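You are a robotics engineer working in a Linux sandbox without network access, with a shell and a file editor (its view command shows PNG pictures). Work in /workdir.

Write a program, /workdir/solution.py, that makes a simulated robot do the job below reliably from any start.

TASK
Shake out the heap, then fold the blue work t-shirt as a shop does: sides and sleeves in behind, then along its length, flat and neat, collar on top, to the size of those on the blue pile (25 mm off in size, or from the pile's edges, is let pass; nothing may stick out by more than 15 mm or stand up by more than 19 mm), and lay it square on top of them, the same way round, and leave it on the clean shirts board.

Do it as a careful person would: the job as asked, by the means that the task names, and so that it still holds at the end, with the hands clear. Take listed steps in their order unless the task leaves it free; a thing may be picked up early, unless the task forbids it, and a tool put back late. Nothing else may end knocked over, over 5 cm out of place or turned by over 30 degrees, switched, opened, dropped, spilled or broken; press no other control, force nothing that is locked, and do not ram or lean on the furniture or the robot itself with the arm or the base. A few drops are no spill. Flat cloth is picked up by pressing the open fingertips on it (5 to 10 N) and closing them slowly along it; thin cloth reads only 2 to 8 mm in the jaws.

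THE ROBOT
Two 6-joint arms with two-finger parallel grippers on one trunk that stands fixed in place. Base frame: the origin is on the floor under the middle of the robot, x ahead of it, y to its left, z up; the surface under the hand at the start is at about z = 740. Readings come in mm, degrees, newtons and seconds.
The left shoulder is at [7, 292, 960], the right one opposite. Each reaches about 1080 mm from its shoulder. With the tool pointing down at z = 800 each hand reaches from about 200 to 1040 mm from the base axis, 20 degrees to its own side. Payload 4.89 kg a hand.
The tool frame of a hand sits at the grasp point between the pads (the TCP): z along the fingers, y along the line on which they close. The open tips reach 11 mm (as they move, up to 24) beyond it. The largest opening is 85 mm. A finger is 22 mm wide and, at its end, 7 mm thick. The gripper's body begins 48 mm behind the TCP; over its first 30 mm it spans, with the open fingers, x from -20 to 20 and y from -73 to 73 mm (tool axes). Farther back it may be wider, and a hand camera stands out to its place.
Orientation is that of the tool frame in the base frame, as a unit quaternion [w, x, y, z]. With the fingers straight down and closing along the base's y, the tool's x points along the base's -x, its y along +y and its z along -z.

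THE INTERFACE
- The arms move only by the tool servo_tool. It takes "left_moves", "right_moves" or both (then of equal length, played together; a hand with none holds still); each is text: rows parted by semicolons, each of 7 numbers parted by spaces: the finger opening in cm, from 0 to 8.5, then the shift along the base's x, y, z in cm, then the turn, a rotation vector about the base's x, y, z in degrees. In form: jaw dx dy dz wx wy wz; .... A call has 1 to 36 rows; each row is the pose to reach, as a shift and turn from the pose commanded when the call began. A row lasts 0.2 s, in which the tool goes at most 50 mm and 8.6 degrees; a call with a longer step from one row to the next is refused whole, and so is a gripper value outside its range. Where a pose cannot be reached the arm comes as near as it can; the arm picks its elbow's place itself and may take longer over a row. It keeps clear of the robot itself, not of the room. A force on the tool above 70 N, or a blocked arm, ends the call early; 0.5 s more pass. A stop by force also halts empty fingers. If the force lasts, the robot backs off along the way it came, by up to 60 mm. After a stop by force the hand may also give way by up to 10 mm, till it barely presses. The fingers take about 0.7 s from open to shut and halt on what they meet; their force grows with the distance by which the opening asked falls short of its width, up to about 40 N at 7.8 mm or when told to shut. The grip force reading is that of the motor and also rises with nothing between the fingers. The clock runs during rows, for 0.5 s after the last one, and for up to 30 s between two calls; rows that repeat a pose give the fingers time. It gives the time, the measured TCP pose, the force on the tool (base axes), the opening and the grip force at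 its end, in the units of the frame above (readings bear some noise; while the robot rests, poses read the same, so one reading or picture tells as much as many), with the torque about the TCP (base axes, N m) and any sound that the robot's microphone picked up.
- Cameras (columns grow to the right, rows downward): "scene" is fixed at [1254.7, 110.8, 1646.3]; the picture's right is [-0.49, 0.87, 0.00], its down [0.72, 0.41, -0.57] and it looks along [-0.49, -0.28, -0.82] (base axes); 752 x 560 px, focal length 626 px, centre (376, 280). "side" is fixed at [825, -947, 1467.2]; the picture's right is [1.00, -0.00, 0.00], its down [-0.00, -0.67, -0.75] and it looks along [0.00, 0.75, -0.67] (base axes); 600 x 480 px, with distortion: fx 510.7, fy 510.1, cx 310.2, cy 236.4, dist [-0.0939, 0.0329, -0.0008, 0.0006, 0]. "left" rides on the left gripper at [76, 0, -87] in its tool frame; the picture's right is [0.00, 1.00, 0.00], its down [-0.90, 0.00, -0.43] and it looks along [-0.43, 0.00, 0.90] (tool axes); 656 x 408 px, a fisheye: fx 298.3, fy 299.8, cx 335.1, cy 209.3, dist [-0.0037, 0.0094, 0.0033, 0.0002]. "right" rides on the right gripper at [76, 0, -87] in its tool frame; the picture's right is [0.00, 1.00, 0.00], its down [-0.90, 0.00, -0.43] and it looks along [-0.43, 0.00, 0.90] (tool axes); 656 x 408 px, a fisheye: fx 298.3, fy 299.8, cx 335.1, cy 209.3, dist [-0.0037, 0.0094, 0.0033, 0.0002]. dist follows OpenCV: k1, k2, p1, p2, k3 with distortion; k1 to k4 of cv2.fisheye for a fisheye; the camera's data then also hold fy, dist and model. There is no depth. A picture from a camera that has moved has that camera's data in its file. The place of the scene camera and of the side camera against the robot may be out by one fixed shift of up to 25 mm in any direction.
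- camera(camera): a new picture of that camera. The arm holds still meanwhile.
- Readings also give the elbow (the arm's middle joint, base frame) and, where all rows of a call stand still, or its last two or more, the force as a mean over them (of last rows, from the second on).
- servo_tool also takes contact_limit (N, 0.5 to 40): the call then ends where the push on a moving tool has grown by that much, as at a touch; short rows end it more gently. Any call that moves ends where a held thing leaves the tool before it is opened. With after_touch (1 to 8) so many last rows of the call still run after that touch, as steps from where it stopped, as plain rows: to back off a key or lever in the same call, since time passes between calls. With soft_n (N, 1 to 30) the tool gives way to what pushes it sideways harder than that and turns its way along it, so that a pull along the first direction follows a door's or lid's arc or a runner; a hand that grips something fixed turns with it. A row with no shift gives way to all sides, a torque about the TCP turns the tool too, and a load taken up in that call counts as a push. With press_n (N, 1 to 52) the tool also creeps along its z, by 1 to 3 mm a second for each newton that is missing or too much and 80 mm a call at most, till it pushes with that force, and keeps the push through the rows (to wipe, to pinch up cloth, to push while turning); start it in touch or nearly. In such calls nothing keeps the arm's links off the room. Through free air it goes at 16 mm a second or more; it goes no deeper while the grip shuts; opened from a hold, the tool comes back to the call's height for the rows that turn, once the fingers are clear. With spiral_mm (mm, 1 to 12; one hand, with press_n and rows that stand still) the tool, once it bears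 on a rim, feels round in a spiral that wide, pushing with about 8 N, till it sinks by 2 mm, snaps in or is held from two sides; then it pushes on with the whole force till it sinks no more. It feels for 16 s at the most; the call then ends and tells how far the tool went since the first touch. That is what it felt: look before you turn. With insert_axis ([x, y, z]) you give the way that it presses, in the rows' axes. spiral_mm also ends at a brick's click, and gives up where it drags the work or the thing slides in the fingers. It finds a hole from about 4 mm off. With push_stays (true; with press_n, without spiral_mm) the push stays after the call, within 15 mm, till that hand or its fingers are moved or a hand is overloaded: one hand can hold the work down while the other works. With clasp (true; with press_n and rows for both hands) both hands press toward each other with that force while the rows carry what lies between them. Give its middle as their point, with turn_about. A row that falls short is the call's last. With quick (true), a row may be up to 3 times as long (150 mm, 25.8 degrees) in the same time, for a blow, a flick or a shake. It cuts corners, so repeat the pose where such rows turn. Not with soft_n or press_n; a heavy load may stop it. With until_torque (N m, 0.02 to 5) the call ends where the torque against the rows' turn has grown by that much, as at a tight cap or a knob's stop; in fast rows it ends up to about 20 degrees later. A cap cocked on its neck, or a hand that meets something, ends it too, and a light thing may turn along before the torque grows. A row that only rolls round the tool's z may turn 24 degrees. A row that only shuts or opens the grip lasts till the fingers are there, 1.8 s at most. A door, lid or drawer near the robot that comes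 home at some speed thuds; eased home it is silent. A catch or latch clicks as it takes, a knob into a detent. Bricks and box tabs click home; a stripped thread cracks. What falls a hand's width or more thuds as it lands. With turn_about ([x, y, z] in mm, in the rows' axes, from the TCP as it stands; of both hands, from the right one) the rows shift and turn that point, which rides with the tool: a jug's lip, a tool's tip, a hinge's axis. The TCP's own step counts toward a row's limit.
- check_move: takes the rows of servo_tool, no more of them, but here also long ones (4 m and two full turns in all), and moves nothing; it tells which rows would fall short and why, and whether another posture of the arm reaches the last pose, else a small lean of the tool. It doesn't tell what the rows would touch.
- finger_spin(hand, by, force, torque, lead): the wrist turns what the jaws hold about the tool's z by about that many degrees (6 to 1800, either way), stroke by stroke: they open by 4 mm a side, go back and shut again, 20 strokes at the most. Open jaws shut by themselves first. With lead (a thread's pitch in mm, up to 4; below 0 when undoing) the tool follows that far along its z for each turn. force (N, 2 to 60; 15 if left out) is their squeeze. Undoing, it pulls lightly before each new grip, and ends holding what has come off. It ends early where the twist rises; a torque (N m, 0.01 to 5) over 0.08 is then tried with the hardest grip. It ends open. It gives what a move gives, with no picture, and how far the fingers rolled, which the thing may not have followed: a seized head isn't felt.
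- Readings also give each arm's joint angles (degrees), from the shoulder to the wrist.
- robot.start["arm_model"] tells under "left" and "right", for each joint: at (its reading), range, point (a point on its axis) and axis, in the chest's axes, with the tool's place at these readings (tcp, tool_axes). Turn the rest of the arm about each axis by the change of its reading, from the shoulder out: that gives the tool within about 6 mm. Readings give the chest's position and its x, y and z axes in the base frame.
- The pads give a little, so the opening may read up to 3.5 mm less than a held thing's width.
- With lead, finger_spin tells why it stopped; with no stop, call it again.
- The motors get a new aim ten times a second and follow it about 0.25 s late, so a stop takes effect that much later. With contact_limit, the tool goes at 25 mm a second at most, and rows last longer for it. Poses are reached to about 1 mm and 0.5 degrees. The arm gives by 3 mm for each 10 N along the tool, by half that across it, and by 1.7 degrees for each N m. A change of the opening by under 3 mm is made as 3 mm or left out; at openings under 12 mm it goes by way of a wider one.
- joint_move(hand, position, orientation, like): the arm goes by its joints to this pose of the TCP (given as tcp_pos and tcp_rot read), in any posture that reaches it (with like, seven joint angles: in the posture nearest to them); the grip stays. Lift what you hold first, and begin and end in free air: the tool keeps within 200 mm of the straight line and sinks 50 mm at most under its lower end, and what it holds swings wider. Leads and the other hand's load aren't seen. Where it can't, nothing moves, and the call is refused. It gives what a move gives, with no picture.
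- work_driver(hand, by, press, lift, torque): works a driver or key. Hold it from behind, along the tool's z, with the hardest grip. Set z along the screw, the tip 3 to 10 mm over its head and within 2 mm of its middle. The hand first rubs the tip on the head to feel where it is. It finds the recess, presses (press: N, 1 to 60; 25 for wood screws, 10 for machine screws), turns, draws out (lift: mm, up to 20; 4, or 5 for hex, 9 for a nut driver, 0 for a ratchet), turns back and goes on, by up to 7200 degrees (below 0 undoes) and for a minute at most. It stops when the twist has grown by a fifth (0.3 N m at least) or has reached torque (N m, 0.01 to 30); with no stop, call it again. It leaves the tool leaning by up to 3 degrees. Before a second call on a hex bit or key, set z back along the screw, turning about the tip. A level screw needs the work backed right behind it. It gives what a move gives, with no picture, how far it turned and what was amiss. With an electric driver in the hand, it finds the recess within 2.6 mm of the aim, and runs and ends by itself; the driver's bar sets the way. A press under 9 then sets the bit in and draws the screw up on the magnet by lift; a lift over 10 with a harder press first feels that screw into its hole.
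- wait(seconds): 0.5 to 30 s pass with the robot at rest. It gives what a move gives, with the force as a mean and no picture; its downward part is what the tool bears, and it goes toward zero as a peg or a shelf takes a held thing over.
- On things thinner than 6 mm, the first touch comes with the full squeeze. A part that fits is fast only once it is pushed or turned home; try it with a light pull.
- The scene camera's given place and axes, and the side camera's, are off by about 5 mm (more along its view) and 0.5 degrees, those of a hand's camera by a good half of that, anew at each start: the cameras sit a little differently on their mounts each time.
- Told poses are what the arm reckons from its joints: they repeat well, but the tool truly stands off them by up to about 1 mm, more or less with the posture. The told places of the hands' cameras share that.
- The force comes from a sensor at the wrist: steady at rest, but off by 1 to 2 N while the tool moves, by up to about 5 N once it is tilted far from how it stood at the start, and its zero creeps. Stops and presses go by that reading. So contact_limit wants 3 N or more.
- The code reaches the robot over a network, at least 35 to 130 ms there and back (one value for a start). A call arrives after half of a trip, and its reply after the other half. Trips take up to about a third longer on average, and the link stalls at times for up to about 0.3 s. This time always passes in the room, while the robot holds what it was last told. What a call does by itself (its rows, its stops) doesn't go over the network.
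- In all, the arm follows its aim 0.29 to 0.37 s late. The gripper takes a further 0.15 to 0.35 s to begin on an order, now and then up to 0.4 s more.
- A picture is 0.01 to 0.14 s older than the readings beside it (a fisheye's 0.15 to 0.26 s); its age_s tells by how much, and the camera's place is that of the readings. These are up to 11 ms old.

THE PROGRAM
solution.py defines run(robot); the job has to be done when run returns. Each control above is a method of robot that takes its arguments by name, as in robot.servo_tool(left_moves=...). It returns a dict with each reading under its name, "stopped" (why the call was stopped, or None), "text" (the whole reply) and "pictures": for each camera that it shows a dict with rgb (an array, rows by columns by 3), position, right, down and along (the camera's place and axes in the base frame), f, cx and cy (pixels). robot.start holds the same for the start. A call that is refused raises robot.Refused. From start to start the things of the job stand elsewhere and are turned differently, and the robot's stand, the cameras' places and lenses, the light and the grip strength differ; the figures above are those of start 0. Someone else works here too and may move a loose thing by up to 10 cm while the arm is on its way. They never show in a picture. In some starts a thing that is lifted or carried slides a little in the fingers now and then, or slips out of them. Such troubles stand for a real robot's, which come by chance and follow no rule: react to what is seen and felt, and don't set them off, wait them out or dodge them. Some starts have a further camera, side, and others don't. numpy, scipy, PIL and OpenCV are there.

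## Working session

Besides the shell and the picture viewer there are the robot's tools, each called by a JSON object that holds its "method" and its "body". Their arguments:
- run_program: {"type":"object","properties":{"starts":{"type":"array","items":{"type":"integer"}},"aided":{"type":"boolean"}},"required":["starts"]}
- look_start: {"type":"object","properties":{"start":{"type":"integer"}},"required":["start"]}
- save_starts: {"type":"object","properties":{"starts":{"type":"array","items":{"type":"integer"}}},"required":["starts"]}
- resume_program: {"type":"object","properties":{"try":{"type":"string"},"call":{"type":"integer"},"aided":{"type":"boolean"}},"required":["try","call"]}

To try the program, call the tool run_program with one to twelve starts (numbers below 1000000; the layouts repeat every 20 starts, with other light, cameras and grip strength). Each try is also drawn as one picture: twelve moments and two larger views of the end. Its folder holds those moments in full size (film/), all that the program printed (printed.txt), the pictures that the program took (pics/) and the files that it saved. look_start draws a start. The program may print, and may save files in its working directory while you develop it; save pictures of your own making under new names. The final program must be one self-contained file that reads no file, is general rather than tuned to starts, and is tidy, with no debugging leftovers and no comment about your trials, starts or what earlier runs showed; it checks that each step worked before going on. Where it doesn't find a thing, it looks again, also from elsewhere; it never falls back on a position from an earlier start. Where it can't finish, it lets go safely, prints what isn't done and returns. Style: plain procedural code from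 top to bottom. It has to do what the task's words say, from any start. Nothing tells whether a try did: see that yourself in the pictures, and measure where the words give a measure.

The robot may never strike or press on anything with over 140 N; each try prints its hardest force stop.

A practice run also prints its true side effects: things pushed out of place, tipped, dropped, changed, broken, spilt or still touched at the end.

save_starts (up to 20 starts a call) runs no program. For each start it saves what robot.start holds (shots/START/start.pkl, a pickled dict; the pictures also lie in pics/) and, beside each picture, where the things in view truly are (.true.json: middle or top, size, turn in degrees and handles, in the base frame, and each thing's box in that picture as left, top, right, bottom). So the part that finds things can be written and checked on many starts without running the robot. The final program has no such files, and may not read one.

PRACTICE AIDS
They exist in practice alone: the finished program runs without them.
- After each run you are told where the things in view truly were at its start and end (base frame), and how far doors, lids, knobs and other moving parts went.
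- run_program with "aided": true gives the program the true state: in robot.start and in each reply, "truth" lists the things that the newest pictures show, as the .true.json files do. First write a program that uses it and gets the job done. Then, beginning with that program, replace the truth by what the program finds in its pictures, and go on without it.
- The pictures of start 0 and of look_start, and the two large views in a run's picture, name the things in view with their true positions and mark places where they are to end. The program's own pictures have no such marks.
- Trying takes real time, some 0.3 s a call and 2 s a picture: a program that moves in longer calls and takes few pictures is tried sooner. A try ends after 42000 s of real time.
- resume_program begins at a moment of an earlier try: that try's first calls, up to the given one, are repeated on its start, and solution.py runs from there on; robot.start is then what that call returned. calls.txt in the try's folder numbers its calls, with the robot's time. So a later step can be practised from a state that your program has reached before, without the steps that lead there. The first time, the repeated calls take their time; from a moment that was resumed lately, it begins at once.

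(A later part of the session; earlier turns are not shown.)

```bash
cd /workdir; sed -n 331,660p dev/prog.py
```

```text
def over_table(y):
    """A waypoint from which a hand's camera overlooks the table at y."""
    return spot(S.edge + 20, y, 440, 0, (20, 0), 85)


def see_shirt(overhang=-3.0, **views):
    """Go to the hands' lookouts and return the shirt's patch and the colour map."""
    move(75, rest=2, **{hand: [over_table(y)] for hand, y in views.items()})
    for _ in range(2):
        maps = [colours(photo(hand)) for hand in views]
        nearer = np.abs(GRID[..., 1:] - vec(*views.values())).argmin(axis=-1)
        tone = np.where(nearer[..., None] == 0, maps[0], maps[-1])
        on_table = (GRID[..., 0] > S.edge + 3) | (GRID[..., 0] > S.edge - overhang) & (tone[..., 2] > 0.55)
        found = patches(cloth_in(tone) & on_table & (GRID[..., 1] > S.clear))
        if found:
            show(tone, found[0])  # DBG
            return found[0], tone
        move(75, rest=2, **{hand: [changed(over_table(y), 60 * Z)] for hand, y in views.items()})
    raise Setback("the shirt is not in sight")


def end_of(patch, towards, inset=22.0):
    """A place just inside the patch's end in this direction."""
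    points = GRID[patch].astype(float)
    end = points[(points @ towards).argmax()]
    inward = unit(points[np.linalg.norm(points - end, axis=1) < 70].mean(axis=0) - end)
    place = end + inset * inward
    place[0] = max(place[0], S.edge + 28)
    mark(place)  # DBG
    return place


def lowest_in(picture, axis):
    """The lowest end of the cloth that hangs round the upright line through `axis`: where the
    camera's ray to it crosses the upright plane through that line."""
    eye = picture["position"]
    side = np.r_[left_of(unit(axis - eye[:2])), 0]
    rise, across = CELL * np.mgrid[-20:100, -70:71]
    points = np.r_[axis, eye[2]] + rise[..., None] * Z + across[..., None] * side
    tone = cv2.GaussianBlur(relative(redraw(picture, points)), (0, 0), 0.8)
    cloth = (tone[..., 2] > 1.14 * tone[..., 0] + 0.008) & (tone[..., 1] < 0.55)
    found = [patch for patch in patches(cloth, 1200) if rise[patch].max() > 40]
    glance(tone, found)  # DBG
    if not found:
        return None
    cloth = np.any(found, axis=0)
    band = cloth & (rise <= rise[cloth].min() + 22)
    parts = ndimage.label(band)[0]
    end = points[parts == parts[band][0]]
    return vec(*end[:, :2].mean(axis=0), end[:, 2].min())


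def find_collar(patch, tolerance=2.6):
    """Fit neck and shoulders to the patch's rim: the collar's middle and the way down the shirt."""
    across = np.linspace(-130, 130, 41)
    down = np.interp(np.abs(across), *OUTLINE.T)
    depth = depth_map(patch)

    def misfit(middle, axis):
        side = axis[..., ::-1] * (-1, 1)
        return read(depth, middle[..., None, :] + across[:, None] * side[..., None, :]
                    + down[:, None] * axis[..., None, :])

    rim = rim_of(patch)
    run = np.r_[0, np.cumsum(np.linalg.norm(np.diff(np.vstack([rim, rim]), axis=0), axis=1))]
    other = rim[np.searchsorted(run, run[:len(rim)] + 1.09 * NECK) % len(rim)]
    middles, chords = (rim + other) / 2, other - rim
    axes = chords[:, ::-1] * (-1, 1) / (np.linalg.norm(chords, axis=1, keepdims=True) + 1e-6)
    axes[read(depth, middles + 50 * axes) < read(depth, middles - 50 * axes)] *= -1
    middles += 4 * axes
    best = np.minimum(np.abs(misfit(middles, axes)), 15).mean(axis=1).argmin()
    fit = least_squares(lambda p: misfit(p[:2], heading(p[2])), [*middles[best], azimuth(axes[best])],
                        loss="soft_l1", diff_step=1e-3, max_nfev=15)
    error = np.minimum(np.abs(fit.fun), 15).mean()
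    note("collar", fit.x.round(), "error", round(error, 2))  # DBG
    mark(*(fit.x[:2] + across[:, None] * left_of(heading(fit.x[2])) + down[:, None] * heading(fit.x[2])), size=0)  # DBG
    return (fit.x[:2], heading(fit.x[2])) if error < tolerance else None


def near_side(axis):
    """The direction across the shirt that points to the robot."""
    return left_of(axis) * np.sign(axis[1])


def shoulder_grip(patch, collar, across):
    """The place just inside the near shoulder's edge, this far from the shirt's middle."""
    middle, axis = collar
    down = np.interp(across, *OUTLINE.T) + np.arange(-45.0, 46)
    line = middle + across * near_side(axis) + down[:, None] * axis
    inside = read(np.float32(patch), line) > 0.5
    if inside[0] or not inside[-1]:
        raise Setback("the shoulder does not lie flat")
    place = line[inside.argmax()] + 18 * axis
    mark(place)  # DBG
    return place


def find_hem_corner(patch, collar):
    """The near corner of the hem, with the directions along the hem and up the side."""
    middle, axis = collar
    rim = rim_of(patch)
    corner = rim[(rim @ (axis + near_side(axis))).argmax()]
    ahead = (rim - corner) @ (axis - near_side(axis))
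    gap = np.linalg.norm(rim - corner, axis=1)
    lines = []
    for part in (ahead > 0, ahead < 0):
        points = rim[part & (gap > 30) & (gap < 150)]
        if len(points) < 15:
            raise Setback("the hem has no clear corner")
        dx, dy, x, y = cv2.fitLine(np.float32(points), cv2.DIST_HUBER, 0, 0.01, 0.01).ravel()
        lines.append((vec(x, y), vec(dx, dy) * np.sign(vec(dx, dy) @ (vec(x, y) - corner))))
    (on_hem, hem), (on_side, side) = lines
    if abs(hem @ side) > 0.5:
        raise Setback("the hem has no clear corner")
    meet = on_hem + hem * np.linalg.solve(np.c_[hem, -side], on_side - on_hem)[0]
    flaw = max(np.linalg.norm(meet - corner) - 10, 0) + abs(
        np.linalg.norm(meet - middle) - np.hypot(HALF_HEM, SHIRT_LENGTH)) / 2
    note("hem corner", corner.round(), meet.round(), "hem", round(azimuth(hem)), "side", round(azimuth(side)), "from collar", round(np.linalg.norm(meet - middle)), "flaw", round(flaw))  # DBG
    mark(meet, meet + 100 * hem, meet + 100 * side)  # DBG
    return SimpleNamespace(seen=corner, place=meet, hem=hem, side=side, flaw=flaw)


def shows_print(patch, tone):
    """Whether the white print on the shirt's front is in view."""
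    inner = depth_map(patch) > 15
    return np.count_nonzero(inner & (blueness(tone) < 0.1) & (tone[..., 0] > 0.9)) * CELL ** 2 > 400


def pile_and_rest(tone, start):
    """The blue patch that has the wooden board round it, and the other patches."""
    wood = (blueness(tone) < -0.12) & (tone[..., 0] > 0.8) & (GRID[..., 0] > start)
    beside_wood = cv2.dilate(np.uint8(wood), np.ones((9, 9), np.uint8)) > 0
    found = patches(cloth_in(tone) & (GRID[..., 0] > start))
    touch = [np.count_nonzero(patch & beside_wood) for patch in found]
    if not found or max(touch) < 30:
        return None, found
    return found.pop(int(np.argmax(touch))), found


def box_of(patch, yaw):
    """Middle, heading (the one nearest to `yaw`), length and width of a patch's rectangle."""
    middle, size, angle = cv2.minAreaRect(np.float32(rim_of(patch)))
    quarters = round(wrap(yaw - angle) / 90)
    length, width = size[::-1] if quarters % 2 else size
    return SimpleNamespace(middle=vec(*middle), yaw=wrap(angle + 90 * quarters),
                           length=length + CELL / 2, width=width + CELL / 2)


def pile_from_above(picture, height):
    """The rectangle of the pile's top at this height, headed towards its collar."""
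    tone = colours(picture, height)
    lit = tone[..., 2] > 0.55
    found = [patch for patch in patches(cloth_in(tone) & lit, 60000)
             if np.linalg.norm(GRID[patch].mean(axis=0) - S.pile.middle) < 170]
    if not found:
        raise Setback("the pile is not in sight")
    show(tone, found[0])  # DBG
    box = box_of(found[0], S.pile.yaw)
    box.length += COLLAR_TIPS
    box.middle += COLLAR_TIPS / 4 * heading(box.yaw)
    note("pile", height, box.middle.round(1), round(box.yaw, 1), round(box.length), round(box.width))  # DBG
    return box


def over_pile(back=60.0, **left):
    x, y = S.pile.middle
    move(75, rest=2, right=[spot(min(x + 40 - back, 900), y + 10, 400, 90, jaw=85)], **left)
    return photo("right")


def find_edge(tone):
    """The x at which the table begins."""
    bare = (tone.min(axis=-1) > 0.6)[:, np.abs(GRID[0, :, 1]) < 450].mean(axis=1) > 0.4
    return float(GRID[bare.argmax(), 0, 0])


def survey():
    """Look the table over: its near edge, and where the pile is."""
    for up in (0, 80):
        move(75, rest=2, left=[spot(560, 480, 440 + up, 0, (20, 0), 85)],
             right=[spot(560, -150, 460 + up, 0, (18, 0), 85)])
        tone = colours(photo("right"))
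        S.edge = find_edge(tone)
        pile, rest = pile_and_rest(tone, S.edge + 3)
        if pile is not None:
            show(tone, pile)  # DBG
            return pile
    raise Setback("the pile is not in sight")


def measure_pile(patch):
    """Measure the pile from two places above it, which also gives its height."""
    S.pile = box_of(patch, 0)
    S.pile.middle = S.pile.middle - (20, 0)
    pictures = [over_pile(back) for back in (190, 50)]
    S.rim = 40.0
    for _ in range(2):
        a, b = (pile_from_above(picture, S.rim).middle for picture in pictures)
        baseline = (pictures[1]["position"] - pictures[0]["position"])[:2]
        distance = pictures[0]["position"][2] - TABLE - S.rim
        slip = (a - b) @ baseline / (baseline @ baseline)
        S.rim += distance * slip / (1 + slip)
    S.pile, S.top = pile_from_above(pictures[1], S.rim), S.rim + 12
    S.size = S.pile.length, S.pile.width
    S.clear = S.pile.middle[1] + np.abs(heading(S.pile.yaw)) @ BOARD / 2 + 14
    S.hem_y = max(-90.0, S.clear + 30)
    note("edge", S.edge, "top", S.top, "clear", S.clear)  # DBG


# ---------------------------------------------------------------- shaking out

def grab_heap():
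    """Take a handful from the middle of the heap with the right hand, deeper at each try."""
    for heights in ((75, 45), (30,)):
        patch, _ = see_shirt(left=520, right=60)
        depth = cv2.GaussianBlur(depth_map(patch), (0, 0), 8)
        inner = GRID[depth > 0.6 * depth.max()]
        middle = inner[np.linalg.norm(inner - GRID[patch].mean(axis=0), axis=1).argmin()]
        x, y = middle + 0.07 * (measured("right")[0][:2] - (110, 0) - middle)
        az = azimuth(vec(x, y) - BASE["right"][:2]) + VAR.get("az", 0)
        x, y = vec(x, y) + VAR.get("off", (0, 0))  # DBG
        mark(vec(x, y))  # DBG
        for height in heights:
            move(70, right=[spot(x, y, up, az, jaw=40) for up in (180, height + 15, height)])
            work_jaws(["right"], [0] * 5)
            if holds("right"):
                return
    pinch(50, right=(vec(x, y), azimuth(vec(x, y) - BASE["right"][:2])))


def hanging(hand, height):
    """A waypoint from which the shirt hangs over the table where the other hand gets at it."""
    return spot(S.edge + 60, 100 * SIDE[hand], height, -45 * SIDE[hand])


def facing(hand, place, angle, back, up):
    """A waypoint with the open hand level and pointing at this place, from the hand's own side."""
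    az = -SIDE[hand] * angle
    return spot(*place[:2] - back * heading(az), place[2] - TABLE + up, az, 90 * heading(az), 85)


def side_view(hand, place):
    """A waypoint from which the hand's camera sees this place from well to the side."""
    return changed(facing(hand, place, 48, 0, 50), (45, 200 * SIDE[hand], 0))


def sight(hand, axis):
    """The place of the hand's camera and the hanging shirt's lowest end as seen from there."""
    picture = photo(hand)
    return picture["position"], lowest_in(picture, axis)


def take_lowest(hand, drop):
    """Shake the shirt from the other hand, and take the end that then hangs lowest, expected
    `drop` below it. Returns the distance between the hands."""
    holder = OTHER[hand]
    top = hanging(holder, min(drop + 260, 930))
    end = vec(*top[:2], TABLE + top[2] - drop)
    move(65, **{holder: [top], hand: [changed(side_view(hand, end), (0, 70 * SIDE[hand], 0))]})
    shake([holder], 120)
    for _ in range(6):
        lift = np.clip(TABLE + 190 - end[2], 0, 940 - top[2])
        top, end = changed(top, lift * Z), vec(*top[:2], max(end[2] + lift, TABLE + 150))
        move(60, rest=2, **{holder: [top], hand: [side_view(hand, end)]})
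        check_hold(holder)
        first_eye, first = sight(hand, end[:2])
        if first is None or abs(first[2] - end[2] - 25) > 65:
            end[2] = end[2] + 120 if first is None else first[2] - 15
            continue
        move(65, rest=2, **{hand: [facing(hand, first, 35, 170, 55)]})
        eye, second = sight(hand, first[:2])
        if second is None:
            continue
        share = np.linalg.solve(np.c_[second - eye, first_eye - first][:2], (first_eye - eye)[:2])[0]
        end = eye + np.clip(share, 0.6, 1.5) * (second - eye)
        note("end", end.round(), "share", round(share, 2))  # DBG
        move(40, **{hand: [facing(hand, end, 35, back, VAR.get("bite", 22)) for back in (90, -20)]})
        peek(hand)  # DBG
        work_jaws([hand], [0] * 5)
        if holds(hand):
            return np.linalg.norm(here(hand)[:3] - here(holder)[:3])
        move(**{hand: [changed(here(hand), jaw=85), facing(hand, end, 35, 170, 24)]})
    raise Setback("the shirt's lowest end could not be taken")


def hand_over(hand, length):
    """This hand raises its end of the shirt while the other lowers its own and lets go."""
    giver = OTHER[hand]
    ways = [changed(hanging(hand, 430), (0, -80 * SIDE[hand], 0)), hanging(hand, 640)]
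    move(65, **{hand: ways, giver: [spot(S.edge + 60, way[1] + 0.63 * length * SIDE[giver], way[2] + up * length,
                                         -60 * SIDE[giver]) for way, up in zip(ways, (0.55, -0.35))]})
    check_hold(hand)
    let_go(giver, opening=85, back=70)


def take_diagonal(holder, drop):
    """Pass the shirt from hand to hand by its lowest end until it is held by opposite corners."""
    for _ in range(4):
        length = take_lowest(OTHER[holder], drop)
        note("length", round(length))  # DBG
        if length > 570 and drop > 700:
            return length
        holder, drop = OTHER[holder], 740
        hand_over(holder, length)
    raise Setback("the shirt did not come loose")


def lay_diagonal(length):
    """Spread the shirt between two opposite corners and lay it down; the left hand lets go."""
    span = min(length - 25, 700)

    def both(*points):
        return {hand: [spot(S.edge + x, S.hem_y + span * (hand == "left"), height, -90 * SIDE[hand])
                       for x, height in points] for hand in HANDS}

    ways = both((40, 540))
    for hand in HANDS:
        way = (here(hand) + ways[hand][0]) / 2
        ways[hand].insert(0, np.r_[way[0], way[1] + 50 * SIDE[hand], way[2:6], 0])
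    move(65, **ways)
    shake(HANDS, 90)
    peek("scene")  # DBG
    move(45, **both((20, 470), (400, 85), (405, 45)))
    check_hold("right")
    let_go("left")


def lay_from_side(span):
    """Hang the shirt from one side, collar to the left, draw it up over the table's edge and
```

```bash
cd /workdir; sed -n 661,940p dev/prog.py; cat dev/dbg.py; cat dev/x9.py; cat dev/mk.sh; cat dev/stereo.py
```

```text
    lay it down."""
    def both(*points):
        return {hand: [spot(S.edge + x + lead * (hand == "right"), S.hem_y + span * (hand == "left"),
                            height, -90 * SIDE[hand]) for x, lead, height in points] for hand in HANDS}

    ways = both((0, 0, 590))
    move(60, **{hand: [changed(here(hand), 60 * Z),
                       np.r_[(here(hand)[:2] + ways[hand][0][:2]) / 2, 330, ways[hand][0][3:]]] + ways[hand]
                for hand in HANDS})
    shake(HANDS, 80)
    peek("scene")  # DBG
    move(45, **both((-35, 0, 560), (-35, 0, 400), (220, 10, 220), (420, 40, 100), (425, 42, 30)))
    check_hold(*HANDS)
    let_go(*HANDS)


def shake_out():
    """From the heap to a shirt held by a hem corner (right) and that side's shoulder (left)."""
    grab_heap()
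    move(70, right=[changed(here("right"), 220 * Z)])
    holder, drop = "right", 470
    for _ in range(4):
        lay_diagonal(take_diagonal(holder, drop))
        patch, _ = see_shirt(left=S.hem_y + 470)
        collar = find_collar(patch)
        if collar is not None and collar[1][1] < 0:
            pinch(left=(shoulder_grip(patch, collar, 190), azimuth(collar[1])))
            return
        place = end_of(patch, vec(-1, 0))
        pinch(50, left=(place, azimuth(place - BASE["left"][:2])))
        let_go("right", opening=85)
        move(70, right=[over_table(-380)], left=[changed(here("left"), (0, 0, 300))])
        holder, drop = "left", 740
    raise Setback("the collar did not come to light")


def spread_face_up():
    """Lay the shirt out front upward; returns the grips on its near fold line."""
    span = 585.0
    for _ in range(4):
        lay_from_side(span)
        patch, tone = see_shirt(left=S.hem_y + 540, right=S.hem_y + 110)
        collar = find_collar(patch, 3.2)
        if collar is None or collar[1][1] > -0.7:
            raise Setback("the shirt did not lie down flat")
        corner = find_hem_corner(patch, collar)
        if shows_print(patch, tone) and corner.flaw < 35:
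            half = S.size[1] / 2
            return (shoulder_grip(patch, collar, half), azimuth(collar[1])), (
                corner.place + (HALF_HEM - half + VAR.get("taper", TAPER) / 2) * corner.hem + 18 * corner.side,
                azimuth(left_of(corner.hem)))
        hem = corner.seen + 20 * (corner.hem + corner.side)
        hem[0] = max(hem[0], S.edge + 22)
        span = 604.0 if corner.flaw < 35 else 585.0
        pinch(left=(shoulder_grip(patch, collar, 190), azimuth(collar[1])), right=(hem, 90))
    raise Setback("the shirt did not come to lie front upward")


# ---------------------------------------------------------------- the board

def pile_pose():
    return vec(*S.pile.middle, S.pile.yaw)


def beside_board(hand, pose, ends, back, height, lean):
    """A waypoint with the shut fingers beside a long side of the board, or one of its `ends`,
    `back` short of the middle; `pose` is the pile's place and heading."""
    yaw = pose[2] - 90 * ends
    ahead, out = heading(yaw), SIDE[hand] * left_of(heading(yaw))
    place = pose[:2] + 8 * heading(pose[2]) - back * ahead + (BOARD[ends] / 2 + 27) * out
    return spot(*place, height + 0.08 * lean, yaw - 90 * SIDE[hand], lean * (0.5 * ahead - 0.87 * out) - 8 * out)


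def plan_shift(goal, ends):
    """As much of the board's way as one clasp allows: its end, where to clasp, and the leans."""
    now = pile_pose()
    for most in (23, 30):
        for share in (1, 0.85, 0.7, 0.55, 0.4, 0.25):
            poses = np.linspace(now, now + share * (goal - now), 5)
            room = [(beside_board(hand, pose, ends, 0, 0, 0)[0] - S.edge - 28) / heading(pose[2] - 90 * ends)[0]
                    for pose in poses for hand in HANDS]
            back = min(BOARD[1 - ends] / 2 - 45, *room)
            try:
                lean = {hand: max(needed_lean(hand, changed(beside_board(hand, pose, ends, back, 40, 0), -16 * SIDE[hand] * Y),
                                              heading(pose[2] - 90 * ends - 60 * SIDE[hand]), most)
                                  for pose in poses) for hand in HANDS}
            except Setback:
                continue
            if back > -100:
                return poses[-1], back, lean
    raise Setback("the board is out of reach")


def shift_board(goal, ends):
    """Clasp the board between both hands and slide it towards this pose, pile and all."""
    goal, back, lean = plan_shift(goal, ends)
    now = pile_pose()
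    note("shift", now.round(), goal.round(), ends, round(back), lean)  # DBG

    def beside(hand, height):
        return beside_board(hand, now, ends, back, height, lean[hand])

    move(70, **{hand: [beside(hand, height) for height in (170, S.top + 12)] for hand in HANDS})
    send({hand: [(0, *(beside(hand, 2.7) - here(hand))[:3] * share, 0, 0, 0) for share in (0.5, 1)]
          for hand in HANDS}, contact_limit=8)
    clear = max(here(hand)[2] for hand in HANDS) < 8.5
    if clear:
        send({hand: [(0,) * 7] * 10 for hand in HANDS}, press_n=13, clasp=True)
        way = np.r_[(goal - now)[:2], 0, 0, 0, (goal - now)[2]]
        count = int(np.clip(np.hypot(np.linalg.norm(way[:2]) / 16, way[5] / 3.5), 8, 30))
        shares = (1 - np.cos(np.linspace(0, np.pi, count + 1)[1:])) / 2
        pivot = np.r_[now[:2] - measured("right")[0][:2], 0]
        send({hand: [(0, *share * way) for share in shares] for hand in HANDS}, turn_about=pivot.tolist())
        S.pile.middle, S.pile.yaw = goal[:2], goal[2]
    out = np.r_[left_of(heading(S.pile.yaw - 90 * ends)), 0]
    move(**{hand: [changed(here(hand), gap * SIDE[hand] * out + up * Z) for gap, up in ((8, 1), (10, 25), (22, 170))]
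            for hand in HANDS})
    return clear


def nudge_board(distance):
    """Push the board from its fold end alone, so that no finger is in the way at the other."""
    ahead = np.r_[heading(S.pile.yaw), 0]
    way = beside_board("right", pile_pose(), 1, 0, 2.7, 0)
    move(70, right=[changed(way, up * Z) for up in (170, S.top + 12)])
    move(20, right=[way, changed(way, 16 * ahead), changed(way, (16 + distance) * ahead)])
    move(right=[changed(way, (distance + 4) * ahead + up * Z) for up in (1, 25, 170)])
    look_at_pile()


def look_at_pile():
    S.pile = pile_from_above(over_pile(left=[over_table(400)]), S.rim)


def bring_board(goal, looking):
    """Slide the board until the pile stands at this pose. It is clasped by its sides while it
    points away from the robot, and by its ends while it lies across."""
    change = vec(S.edge + VAR.get("wx", 208), VAR.get("wy", -236), 60)
    across = goal[2] > change[2]
    for _ in range(8):
        miss = pile_pose() - goal
        if np.linalg.norm(miss[:2]) < 13 and abs(miss[2]) < 3:
            return
        ends = S.pile.yaw > change[2] + (-5 if across else 1.5)
        if not shift_board(goal if ends == across else change, int(ends)) or looking:
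            look_at_pile()
    raise Setback("the board did not slide into place")


# ---------------------------------------------------------------- folding

def fold_sides(shoulder, hem):
    """Hang the shirt from one fold line, lay the far side down and fold back over it."""
    span = np.clip(np.linalg.norm(hem[0] - shoulder[0]) + 3, 620, 632)
    note("g span", round(np.linalg.norm(hem[0] - shoulder[0]) + 3))  # DBG
    pinch(left=shoulder, right=hem)
    up, out = heading(LANE_YAW), heading(LANE_YAW - 90)
    collar = vec(S.edge + 168, FOLD_Y) + S.size[0] * up
    hang, lay = {}, {}
    for hand, down, width in (("left", 52, S.size[1]), ("right", 52 + span, S.size[1] - VAR.get("taper", TAPER))):
        edge = collar - down * up - width / 2 * out
        ways = [spot(*edge + far * out, height, LANE_YAW - 90 - 90 * SIDE[hand], lean * out) for far, height, lean in (
            (2 * width - 430, 300, 0), (2 * width - 500, 530, 0), (2 * width - 500, 504, 0),
            (width + 33, width - 17, 0), (width - 60, width - 60, 0), (32, 36, 35), (14, 16, 45))]
        ways[0][1] = (ways[0][1] + here(hand)[1]) / 2
        hang[hand], lay[hand] = [changed(here(hand), 50 * Z)] + ways[:2], ways[2:]
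    move(48, rest=5, **hang)
    check_hold(*HANDS)
    peek("scene", "side")  # DBG
    move(35, **lay)
    check_hold(*HANDS)
    let_go(*HANDS, opening=24)


def measure_strip():
    """Check the shirt with its sides folded in. Returns the grips for the fold across it and
    the pose that the pile needs to have at its hem."""
    patch, _ = see_shirt(60, left=FOLD_Y + 230, right=FOLD_Y - 160)
    collar = find_collar(patch, 4.5)
    if collar is None:
        raise Setback("the collar does not lie flat")
    middle, axis = collar
    length, width = S.size
    points = GRID[patch] - middle
    levels = np.arange(55, SHIRT_LENGTH - 40, 15)
    for _ in range(3):
        side = near_side(axis)
        down, across = points @ axis, points @ side
        slices = [across[np.abs(down - level) < 4] for level in levels]
        if not all(map(len, slices)):
            raise Setback("the shirt has come out short")
        near, far = vec(*map(np.max, slices)) + CELL / 2, vec(*map(np.min, slices)) - CELL / 2
        drift, offset = np.polyfit(levels, (near + far) / 2, 1)
        axis = unit(axis + drift * side)
    note("strip near", near.round().astype(int).tolist(), "far", far.round().astype(int).tolist(), "length", round(down.max()), "axis", round(azimuth(axis), 1))  # DBG
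    if np.abs(near - far - width + VAR.get("taper", TAPER) * levels / SHIRT_LENGTH).max() > VAR.get('wide', 30):
        raise Setback("the sides are not folded in evenly")
    fold, inset = middle + length * axis, VAR.get("inset", 15)
    grips = {"left": fold + (np.interp(length, levels, far) + inset) * side,
             "right": fold + (np.interp(length, levels, near) - inset - 12) * side}
    grips["right"][0] = max(grips["right"][0], S.edge + 26)
    place = middle + offset * side + (down.max() + 46 + length / 2) * axis
    mark(*grips.values(), place)  # DBG
    centre = middle + offset * side + length * axis
    return SimpleNamespace(grips=grips, centre=centre, axis=axis, pile=vec(min(place[0], S.edge + 115), place[1], azimuth(-axis)))


def fold_onto_pile(strip):
    """Pinch the shirt's edges at the fold and draw it along: the hem end rolls under the chest,
    and both slide onto the pile."""
    az = azimuth(-strip.axis) - 90
    pinch(VAR.get('open', PINCH), VAR.get('force', 7), left=(strip.grips["left"], az, -8), right=(strip.grips["right"], az + 19, 20))
    peek("left", "right")  # DBG
    end = S.pile.middle - (S.size[0] / 2 - VAR.get("short", 12)) * heading(S.pile.yaw)
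    way = np.linalg.norm(end - strip.centre)
    high = VAR.get("h", 110)
    paths = {hand: [] for hand in HANDS}
    for gone, height, toe, dodge in ((10, 40, 1, 3), (90, high, 1, 22), (300, high, 0.7, 15),
                                     (460, max(S.top + 70, high * VAR.get("h3", 0)), 0.3, 15),
                                     (way - 50, S.top + 50, 0, 14), (way, S.top + 26, 0, 14)):
        share = gone / way
        angle = share * (S.pile.yaw - 90 - az + VAR.get("steer", -3))
        for hand, twist, lean in (("left", 0, -8 * toe * heading(az)),
                                  ("right", 19, 10 * toe * heading(az) - dodge * strip.axis)):
            arm = turn(0, 0, angle)[:2, :2] @ (strip.grips[hand] - strip.centre)
            paths[hand].append(spot(*strip.centre + share * (end - strip.centre) + arm, height, az + twist + angle, lean))
    if VAR.get('stages'):  # DBG
        for a, b in ((0, 3), (3, 4), (4, 6)):  # DBG
            move(35, **{hand: path[a:b] for hand, path in paths.items()}); peek("scene", "side")  # DBG
    else:  # DBG
        move(35, **paths)
    check_hold(*HANDS)
    peek("scene", "side")  # DBG
    let_go(*HANDS, opening=30)
    move(**{hand: [changed(here(hand), 70 * Z)] for hand in HANDS})


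# ---------------------------------------------------------------- the job

def put_down():
    """Lower what the hands still hold onto the middle of the table, and let go."""
    holding = [hand for hand in HANDS if holds(hand)]
    move(**{hand: [changed(here(hand), 40 * Z)] for hand in HANDS})
    for hand in [hand for hand in HANDS if hand not in holding] + holding[1:]:
        let_go(hand, opening=85, back=70)
        move(60, **{hand: [changed(here(hand), (0, 150 * SIDE[hand], 60)), over_table(480 * SIDE[hand])]})
    for hand in holding[:1]:
        high = max(here(hand)[2], 480)
        move(60, **{hand: [spot(S.edge + x, 170, height, -45 * SIDE[hand])
                           for x, height in ((130, high), (260, 330), (250, 120))]})
        let_go(hand, opening=85, back=70)


def run(robot):
    S.robot, S.last = robot, robot.start
    S.jaw = {hand: 85.0 for hand in HANDS}
    begin(robot)  # DBG
    measure_pile(survey())
    for _ in range(4):
        try:
            shake_out()
            fold_sides(*spread_face_up())
            strip = measure_strip()
            break
        except Setback as setback:
            note("SETBACK", setback)  # DBG
            put_down()
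    VAR['real'] = 4.2 * 3600  # DBG
    study(strip.centre - 190 * strip.axis, "left")  # DBG
    look_at_pile()
    home = pile_pose()
    bring_board(strip.pile, True)
    nudge_board(24)
    fold_onto_pile(strip)
    study(S.pile.middle, "right")  # DBG
    extra()  # DBG
    bring_board(home, False)
    look_at_pile()  # DBG

# ---- development helpers
import time, traceback, os
IDS={0: (556, 70, 587), 1: (554, 85, 508), 2: (601, 135, 620), 3: (548, 121, 538), 4: (550, 106, 518), 5: (589, 113, 600), 6: (553, 97, 572), 7: (550, 106, 518), 8: (538, 156, 585), 9: (650, 181, 572), 10: (592, 139, 568), 11: (549, 111, 548), 12: (605, 155, 549), 13: (556, 73, 569), 14: (549, 115, 664), 15: (541, 148, 538), 16: (540, 153, 517), 17: (557, 63, 504), 18: (576, 174, 699), 19: (554, 86, 647)}
VAR={}; D=SimpleNamespace(n=0,im=None,k=0,file=None,limit=1e9,tr=None)
class Enough(BaseException): pass
def begin(robot):
    D.t0=time.time(); D.file=open('log.txt','w'); D.cpu=time.process_time()
    name=os.path.basename(os.getcwd()); D.start=int(name.split('start')[1]) if 'start' in name else 0
    VAR.update(variant(D.start)); note(name,VAR,time.strftime('%H:%M:%S'))
def note(*a): print('     ',*a,file=D.file,flush=True)
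def log(tag='',cam=None):
    import inspect
    D.n+=1; r={**S.last,**(cam or {})}; who='>'.join(f.function for f in inspect.stack(0)[2:5][::-1] if f.function not in('run','work','<listcomp>','<module>','send'))
    extra=[l for l in r['text'].split('\n') if not l.startswith(('t:','left_','right_','chest','left joints','right joints','truth'))] if 'photo' not in str(tag) else []
    if cam: print(f"{D.n:3d} {tag}",file=D.file,flush=True)
    else: print(f"{D.n:3d} [{time.time()-D.t0:5.0f}s t={r['t']:.1f}] {who} {tag or ''}", *(f"{h[0]}:{np.round(here(h)[:6]).astype(int).tolist()} F{np.round(r[h+'_wrist_force'],1).tolist()} w{r[h+'_width']} g{r[h+'_finger_force']:.0f}".replace(', ',',') for h in HANDS),*extra,file=D.file,flush=True)
    t=r.get('truth') or []; t=t['things'] if isinstance(t,dict) else t
    for x in t:
        if 'own_corners' in x and 'photo' in str(tag): note('   T',str(np.array(x['own_corners']+[x['neck']]).astype(int).tolist()).replace(', ',','),x['lies_open'],x['top_z'])
    if r['t']>VAR.get('limit',1e9) or time.time()-D.t0>VAR.get('real',1e9): raise Enough()
def peek(*cams):
    for c in cams:
        if c in S.robot.start['pictures'] or c!='side':
            try: log('photo '+c,S.robot.camera(camera=c))
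            except S.robot.Refused: pass
def show(tone,patch):
    D.k+=1; D.name=f'map{D.k:02d}_{D.n:03d}.png'; D.im=np.ascontiguousarray(np.clip(tone[...,::-1]*160,0,255).astype(np.uint8))
    cv2.drawContours(D.im,cv2.findContours(np.uint8(patch),cv2.RETR_EXTERNAL,cv2.CHAIN_APPROX_NONE)[0],-1,(0,255,255),1); mark()
def glance(tone,found):
    D.k+=1; im=np.ascontiguousarray(np.clip(tone[...,::-1]**.6*220,0,255).astype(np.uint8))
    for f in found: cv2.drawContours(im,cv2.findContours(np.uint8(f),cv2.RETR_EXTERNAL,cv2.CHAIN_APPROX_NONE)[0],-1,(0,255,255),1)
    D.side=im[::-1,::-1]; cv2.imwrite(f'tip{D.k:02d}_{D.n:03d}.png',D.side)
def mark(*pts,size=3):
    if D.im is None: return
    for p in pts: cv2.circle(D.im,tuple(int(round(v)) for v in ((p-CORNER)/CELL)[::-1]),size,(0,0,255),-1)
    cv2.imwrite(D.name,D.im[::-1,::-1])
def study(p,hand):
    if not VAR.get('study',1): return
    o=OTHER[hand]; move(75,**{o:[over_table(450*SIDE[o])],hand:[changed(here(hand),(0,0,max(0,200-here(hand)[2])))]}); peek('scene','side')
    for dx,dy in ((-70,0),(50,0),(-10,120),(-10,-120))[:VAR.get('views',4)]:
        move(75,rest=2,**{hand:[spot(min(p[0]+dx,900),p[1]+dy-40*SIDE[hand]*0,250,-90*SIDE[hand],jaw=85)]}); peek(hand)
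def extra():
    if not VAR.get('pat'): return
    a=heading(S.pile.yaw); o=left_of(a)
    for u,v in ((-130,118),(-130,-118),(0,-118),(0,118)):
        p=S.pile.middle+u*a+v*o
        move(70,right=[spot(*p,S.top+up,S.pile.yaw-90,jaw=60) for up in (75,35)])
        send({'right':[(60,0,0,-d,0,0,0) for d in (20,42)]},contact_limit=6); move(right=[changed(here('right'),60*Z)]); peek('right')
    study(S.pile.middle,'right')
def variant(k): return {}
work=run
def run(robot):
    try: work(robot)
    except Enough: note('time limit')
    except Exception: note(traceback.format_exc()); print(traceback.format_exc()[-300:])
    note('end',time.strftime('%H:%M:%S'),'cpu',round(time.process_time()-D.cpu,1))
def variant(k):
    return dict(real=2.9*3600,wide=70,**{
     220:dict(stages=1,pat=1), 222:dict(inset=8,steer=-5), 223:dict(inset=25,open=50,force=12,pat=1), 224:dict(h=75,taper=50,stages=1),
     230:dict(h=200,h3=.8,stages=1), 231:dict(taper=10,open=50), 232:dict(force=12,steer=0,pat=1),
     221:dict(), 225:dict(bite=16,inset=8,taper=50), 226:dict(bite=16,az=-55,h=75), 228:dict(az=40,inset=25), 229:dict(az=-55,open=26,inset=10)}[k])
#!/bin/sh
# mk.sh [extra.py]: development build of solution.py
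cd /workdir; cat dev/prog.py dev/dbg.py $1 > solution.py
"""stereo.py: dense height maps from the close views of a run"""
import sys,glob,re; sys.path.insert(0,'/workdir/dev'); from geo import *; from mont import mont
C=1.5
def frame(mid,yaw,L=500,W=400):
    a=np.radians(yaw); u=np.array([np.cos(a),np.sin(a)]); v=np.array([-u[1],u[0]])
    al=np.arange(L/2,-L/2,-C); ac=np.arange(W/2,-W/2,-C); return mid+al[:,None,None]*u+ac[None,:,None]*v,al,ac
def warp(p,G,h,im):
    uv,ok=project(p,np.dstack([G,np.broadcast_to(740.+h,G.shape[:2])])); ok&=(uv[...,0]>2)&(uv[...,0]<653)&(uv[...,1]>2)&(uv[...,1]<405)
    u=uv.astype(np.float32); ok&=cv2.remap(p['free'],u[...,0],u[...,1],cv2.INTER_NEAREST)>0
    return cv2.remap(im,u[...,0],u[...,1],cv2.INTER_CUBIC),ok
def sweep(files,G,hs=np.arange(-6,112,1.5),win=3.):
    P=[loadpic(f) for f in files]
    for p in P:
        g=np.log(p['rgb'].astype(np.float32).mean(2)+8); p['g']=cv2.GaussianBlur(g,(0,0),.7)-cv2.GaussianBlur(g,(0,0),3)
        p['g']=np.tanh(p['g']/.03).astype(np.float32)
        r=p['rgb'].astype(int); dark=np.uint8((np.ptp(r,axis=2)<25)&(r.max(2)<120)); dark[:225]=0; p['free']=1-cv2.dilate(cv2.morphologyEx(dark,cv2.MORPH_OPEN,np.ones((5,5))),np.ones((9,9)))
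    cost=[]
    for h in hs:
        Wp=[warp(p,G,h,p['g']) for p in P]; s=0; n=0; b=lambda x:cv2.GaussianBlur(x,(0,0),win)
        for i in range(len(P)):
            for j in range(i):
                m=np.float32(Wp[i][1]&Wp[j][1]); a,c=Wp[i][0]*m,Wp[j][0]*m; w=b(m); s=s+w*b(a*c)/np.sqrt(b(a*a)*b(c*c)+1e-6); n=n+w
        cost.append(s/(n+.3))
    cost=np.array(cost); k=cost.argmax(0).clip(1,len(hs)-2); I,J=np.indices(k.shape); a,b_,c=cost[k-1,I,J],cost[k,I,J],cost[k+1,I,J]
    H=hs[k]+(hs[1]-hs[0])*np.clip((a-c)/(2*(a-2*b_+c)-1e-6),-.5,.5); H=cv2.medianBlur(H.astype(np.float32),5)
    col=[warp(p,G,H,p['rgb']) for p in P]; w=np.array([c[1]/(np.linalg.norm(G-p['position'][:2],axis=2)**2+100**2)**2 for c,p in zip(col,P)])[...,None]
    return H,b_,(np.sum(np.array([c[0] for c in col])*w,0)/(w.sum(0)+1e-20)).astype(np.uint8)
def picture(H,q,rgb,al,ac,lo,hi,box=(372,286),text=''):
    im=cv2.applyColorMap(np.uint8(np.clip((H-lo)/(hi-lo),0,1)*255),cv2.COLORMAP_TURBO); im[q<.25]=0; out=[]
    for i in(np.ascontiguousarray(rgb[:,:,::-1]),im):
        i=cv2.resize(i,None,fx=1.5,fy=1.5); c=np.array([ac[0],al[0]]); d=np.array(box[::-1])/2
        cv2.rectangle(i,tuple(np.int32(c-d).tolist()),tuple(np.int32(c+d).tolist()),(255,255,255),1); out.append(i)
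    for k in range(0,int(hi-lo)+1,5):
        y=15+k*6; cv2.putText(out[1],str(k+lo),(2,y),0,.4,cv2.applyColorMap(np.uint8([[k/(hi-lo)*255]]),cv2.COLORMAP_TURBO)[0,0].tolist(),2)
    cv2.putText(out[0],text,(3,14),0,.5,(0,0,255),1); return np.hstack(out)
```

```bash
cd /workdir; ls -la sim; wc -l sim/*.py sim/*.c* dev/mock.py; ls runs | tail -14
```

```text
## shirt geometry (fitted): hem 475, length 650 from collar chord; (lateral,down): neck pt (78,0), shoulder seam (208,65), sleeve tip (372,177), cuff low (288,293), armpit (225,265). truth sleeve corner is 30 mm in from tip.
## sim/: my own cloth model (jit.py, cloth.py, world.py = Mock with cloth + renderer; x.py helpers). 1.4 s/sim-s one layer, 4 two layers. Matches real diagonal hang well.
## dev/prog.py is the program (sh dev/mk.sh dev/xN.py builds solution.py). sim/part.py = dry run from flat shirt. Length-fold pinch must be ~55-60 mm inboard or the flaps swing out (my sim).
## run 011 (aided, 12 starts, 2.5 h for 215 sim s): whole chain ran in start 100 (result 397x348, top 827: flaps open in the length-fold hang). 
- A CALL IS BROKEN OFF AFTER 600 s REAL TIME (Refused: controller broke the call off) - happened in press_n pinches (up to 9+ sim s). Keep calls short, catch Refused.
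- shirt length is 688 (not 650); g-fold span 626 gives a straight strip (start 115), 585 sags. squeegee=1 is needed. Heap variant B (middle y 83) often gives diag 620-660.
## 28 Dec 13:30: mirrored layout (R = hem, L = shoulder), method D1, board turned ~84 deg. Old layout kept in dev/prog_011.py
total 304
drwxr-xr-x 2 agent agent  4096 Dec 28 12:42 .
drwxr-xr-x 9 agent agent  4096 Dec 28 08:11 ..
-rw-r--r-- 1 agent agent   192 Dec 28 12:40 cfg.py
-rw-r--r-- 1 agent agent 10784 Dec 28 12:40 cloth.py
-rw-r--r-- 1 agent agent  3177 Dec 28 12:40 fin.py
-rw-r--r-- 1 agent agent 14128 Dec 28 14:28 heap1_0.npy
-rw-r--r-- 1 agent agent 14128 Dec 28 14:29 heap1_1.npy
-rw-r--r-- 1 agent agent 13376 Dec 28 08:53 heap1_2.npy
-rw-r--r-- 1 agent agent 13376 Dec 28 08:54 heap1_3.npy
-rw-r--r-- 1 agent agent  7532 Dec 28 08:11 jit.py
-rw-r--r-- 1 agent agent  1804 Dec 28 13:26 part.py
-rw-r--r-- 1 agent agent 14128 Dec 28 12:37 strip1_0.1.npy
-rw-r--r-- 1 agent agent 14128 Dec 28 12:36 strip1_0.3.npy
-rw-r--r-- 1 agent agent 14128 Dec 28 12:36 strip1_0.8.npy
-rw-r--r-- 1 agent agent 26848 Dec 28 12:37 strip2_0.3.npy
-rw-r--r-- 1 agent agent 14128 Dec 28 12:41 strip_a.npy
-rw-r--r-- 1 agent agent 14128 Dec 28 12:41 strip_b.npy
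-rw-r--r-- 1 agent agent 25968 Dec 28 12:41 strip_c.npy
-rw-r--r-- 1 agent agent 14128 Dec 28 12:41 strip_d.npy
-rw-r--r-- 1 agent agent 26848 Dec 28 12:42 strip_e.npy
-rw-r--r-- 1 agent agent  1216 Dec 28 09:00 whole.py
-rw-r--r-- 1 agent agent 10090 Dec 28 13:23 world.py
-rw-r--r-- 1 agent agent  1488 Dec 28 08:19 x.py
    1 sim/cfg.py
  175 sim/cloth.py
   32 sim/fin.py
  114 sim/jit.py
   20 sim/part.py
   13 sim/whole.py
  116 sim/world.py
   22 sim/x.py
   69 dev/mock.py
  562 total
012_start216
012_start218
013_start220
013_start221
013_start222
013_start223
013_start224
013_start225
013_start226
013_start228
013_start229
013_start230
013_start231
013_start232wc: 'sim/*.c*': No such file or directory
```

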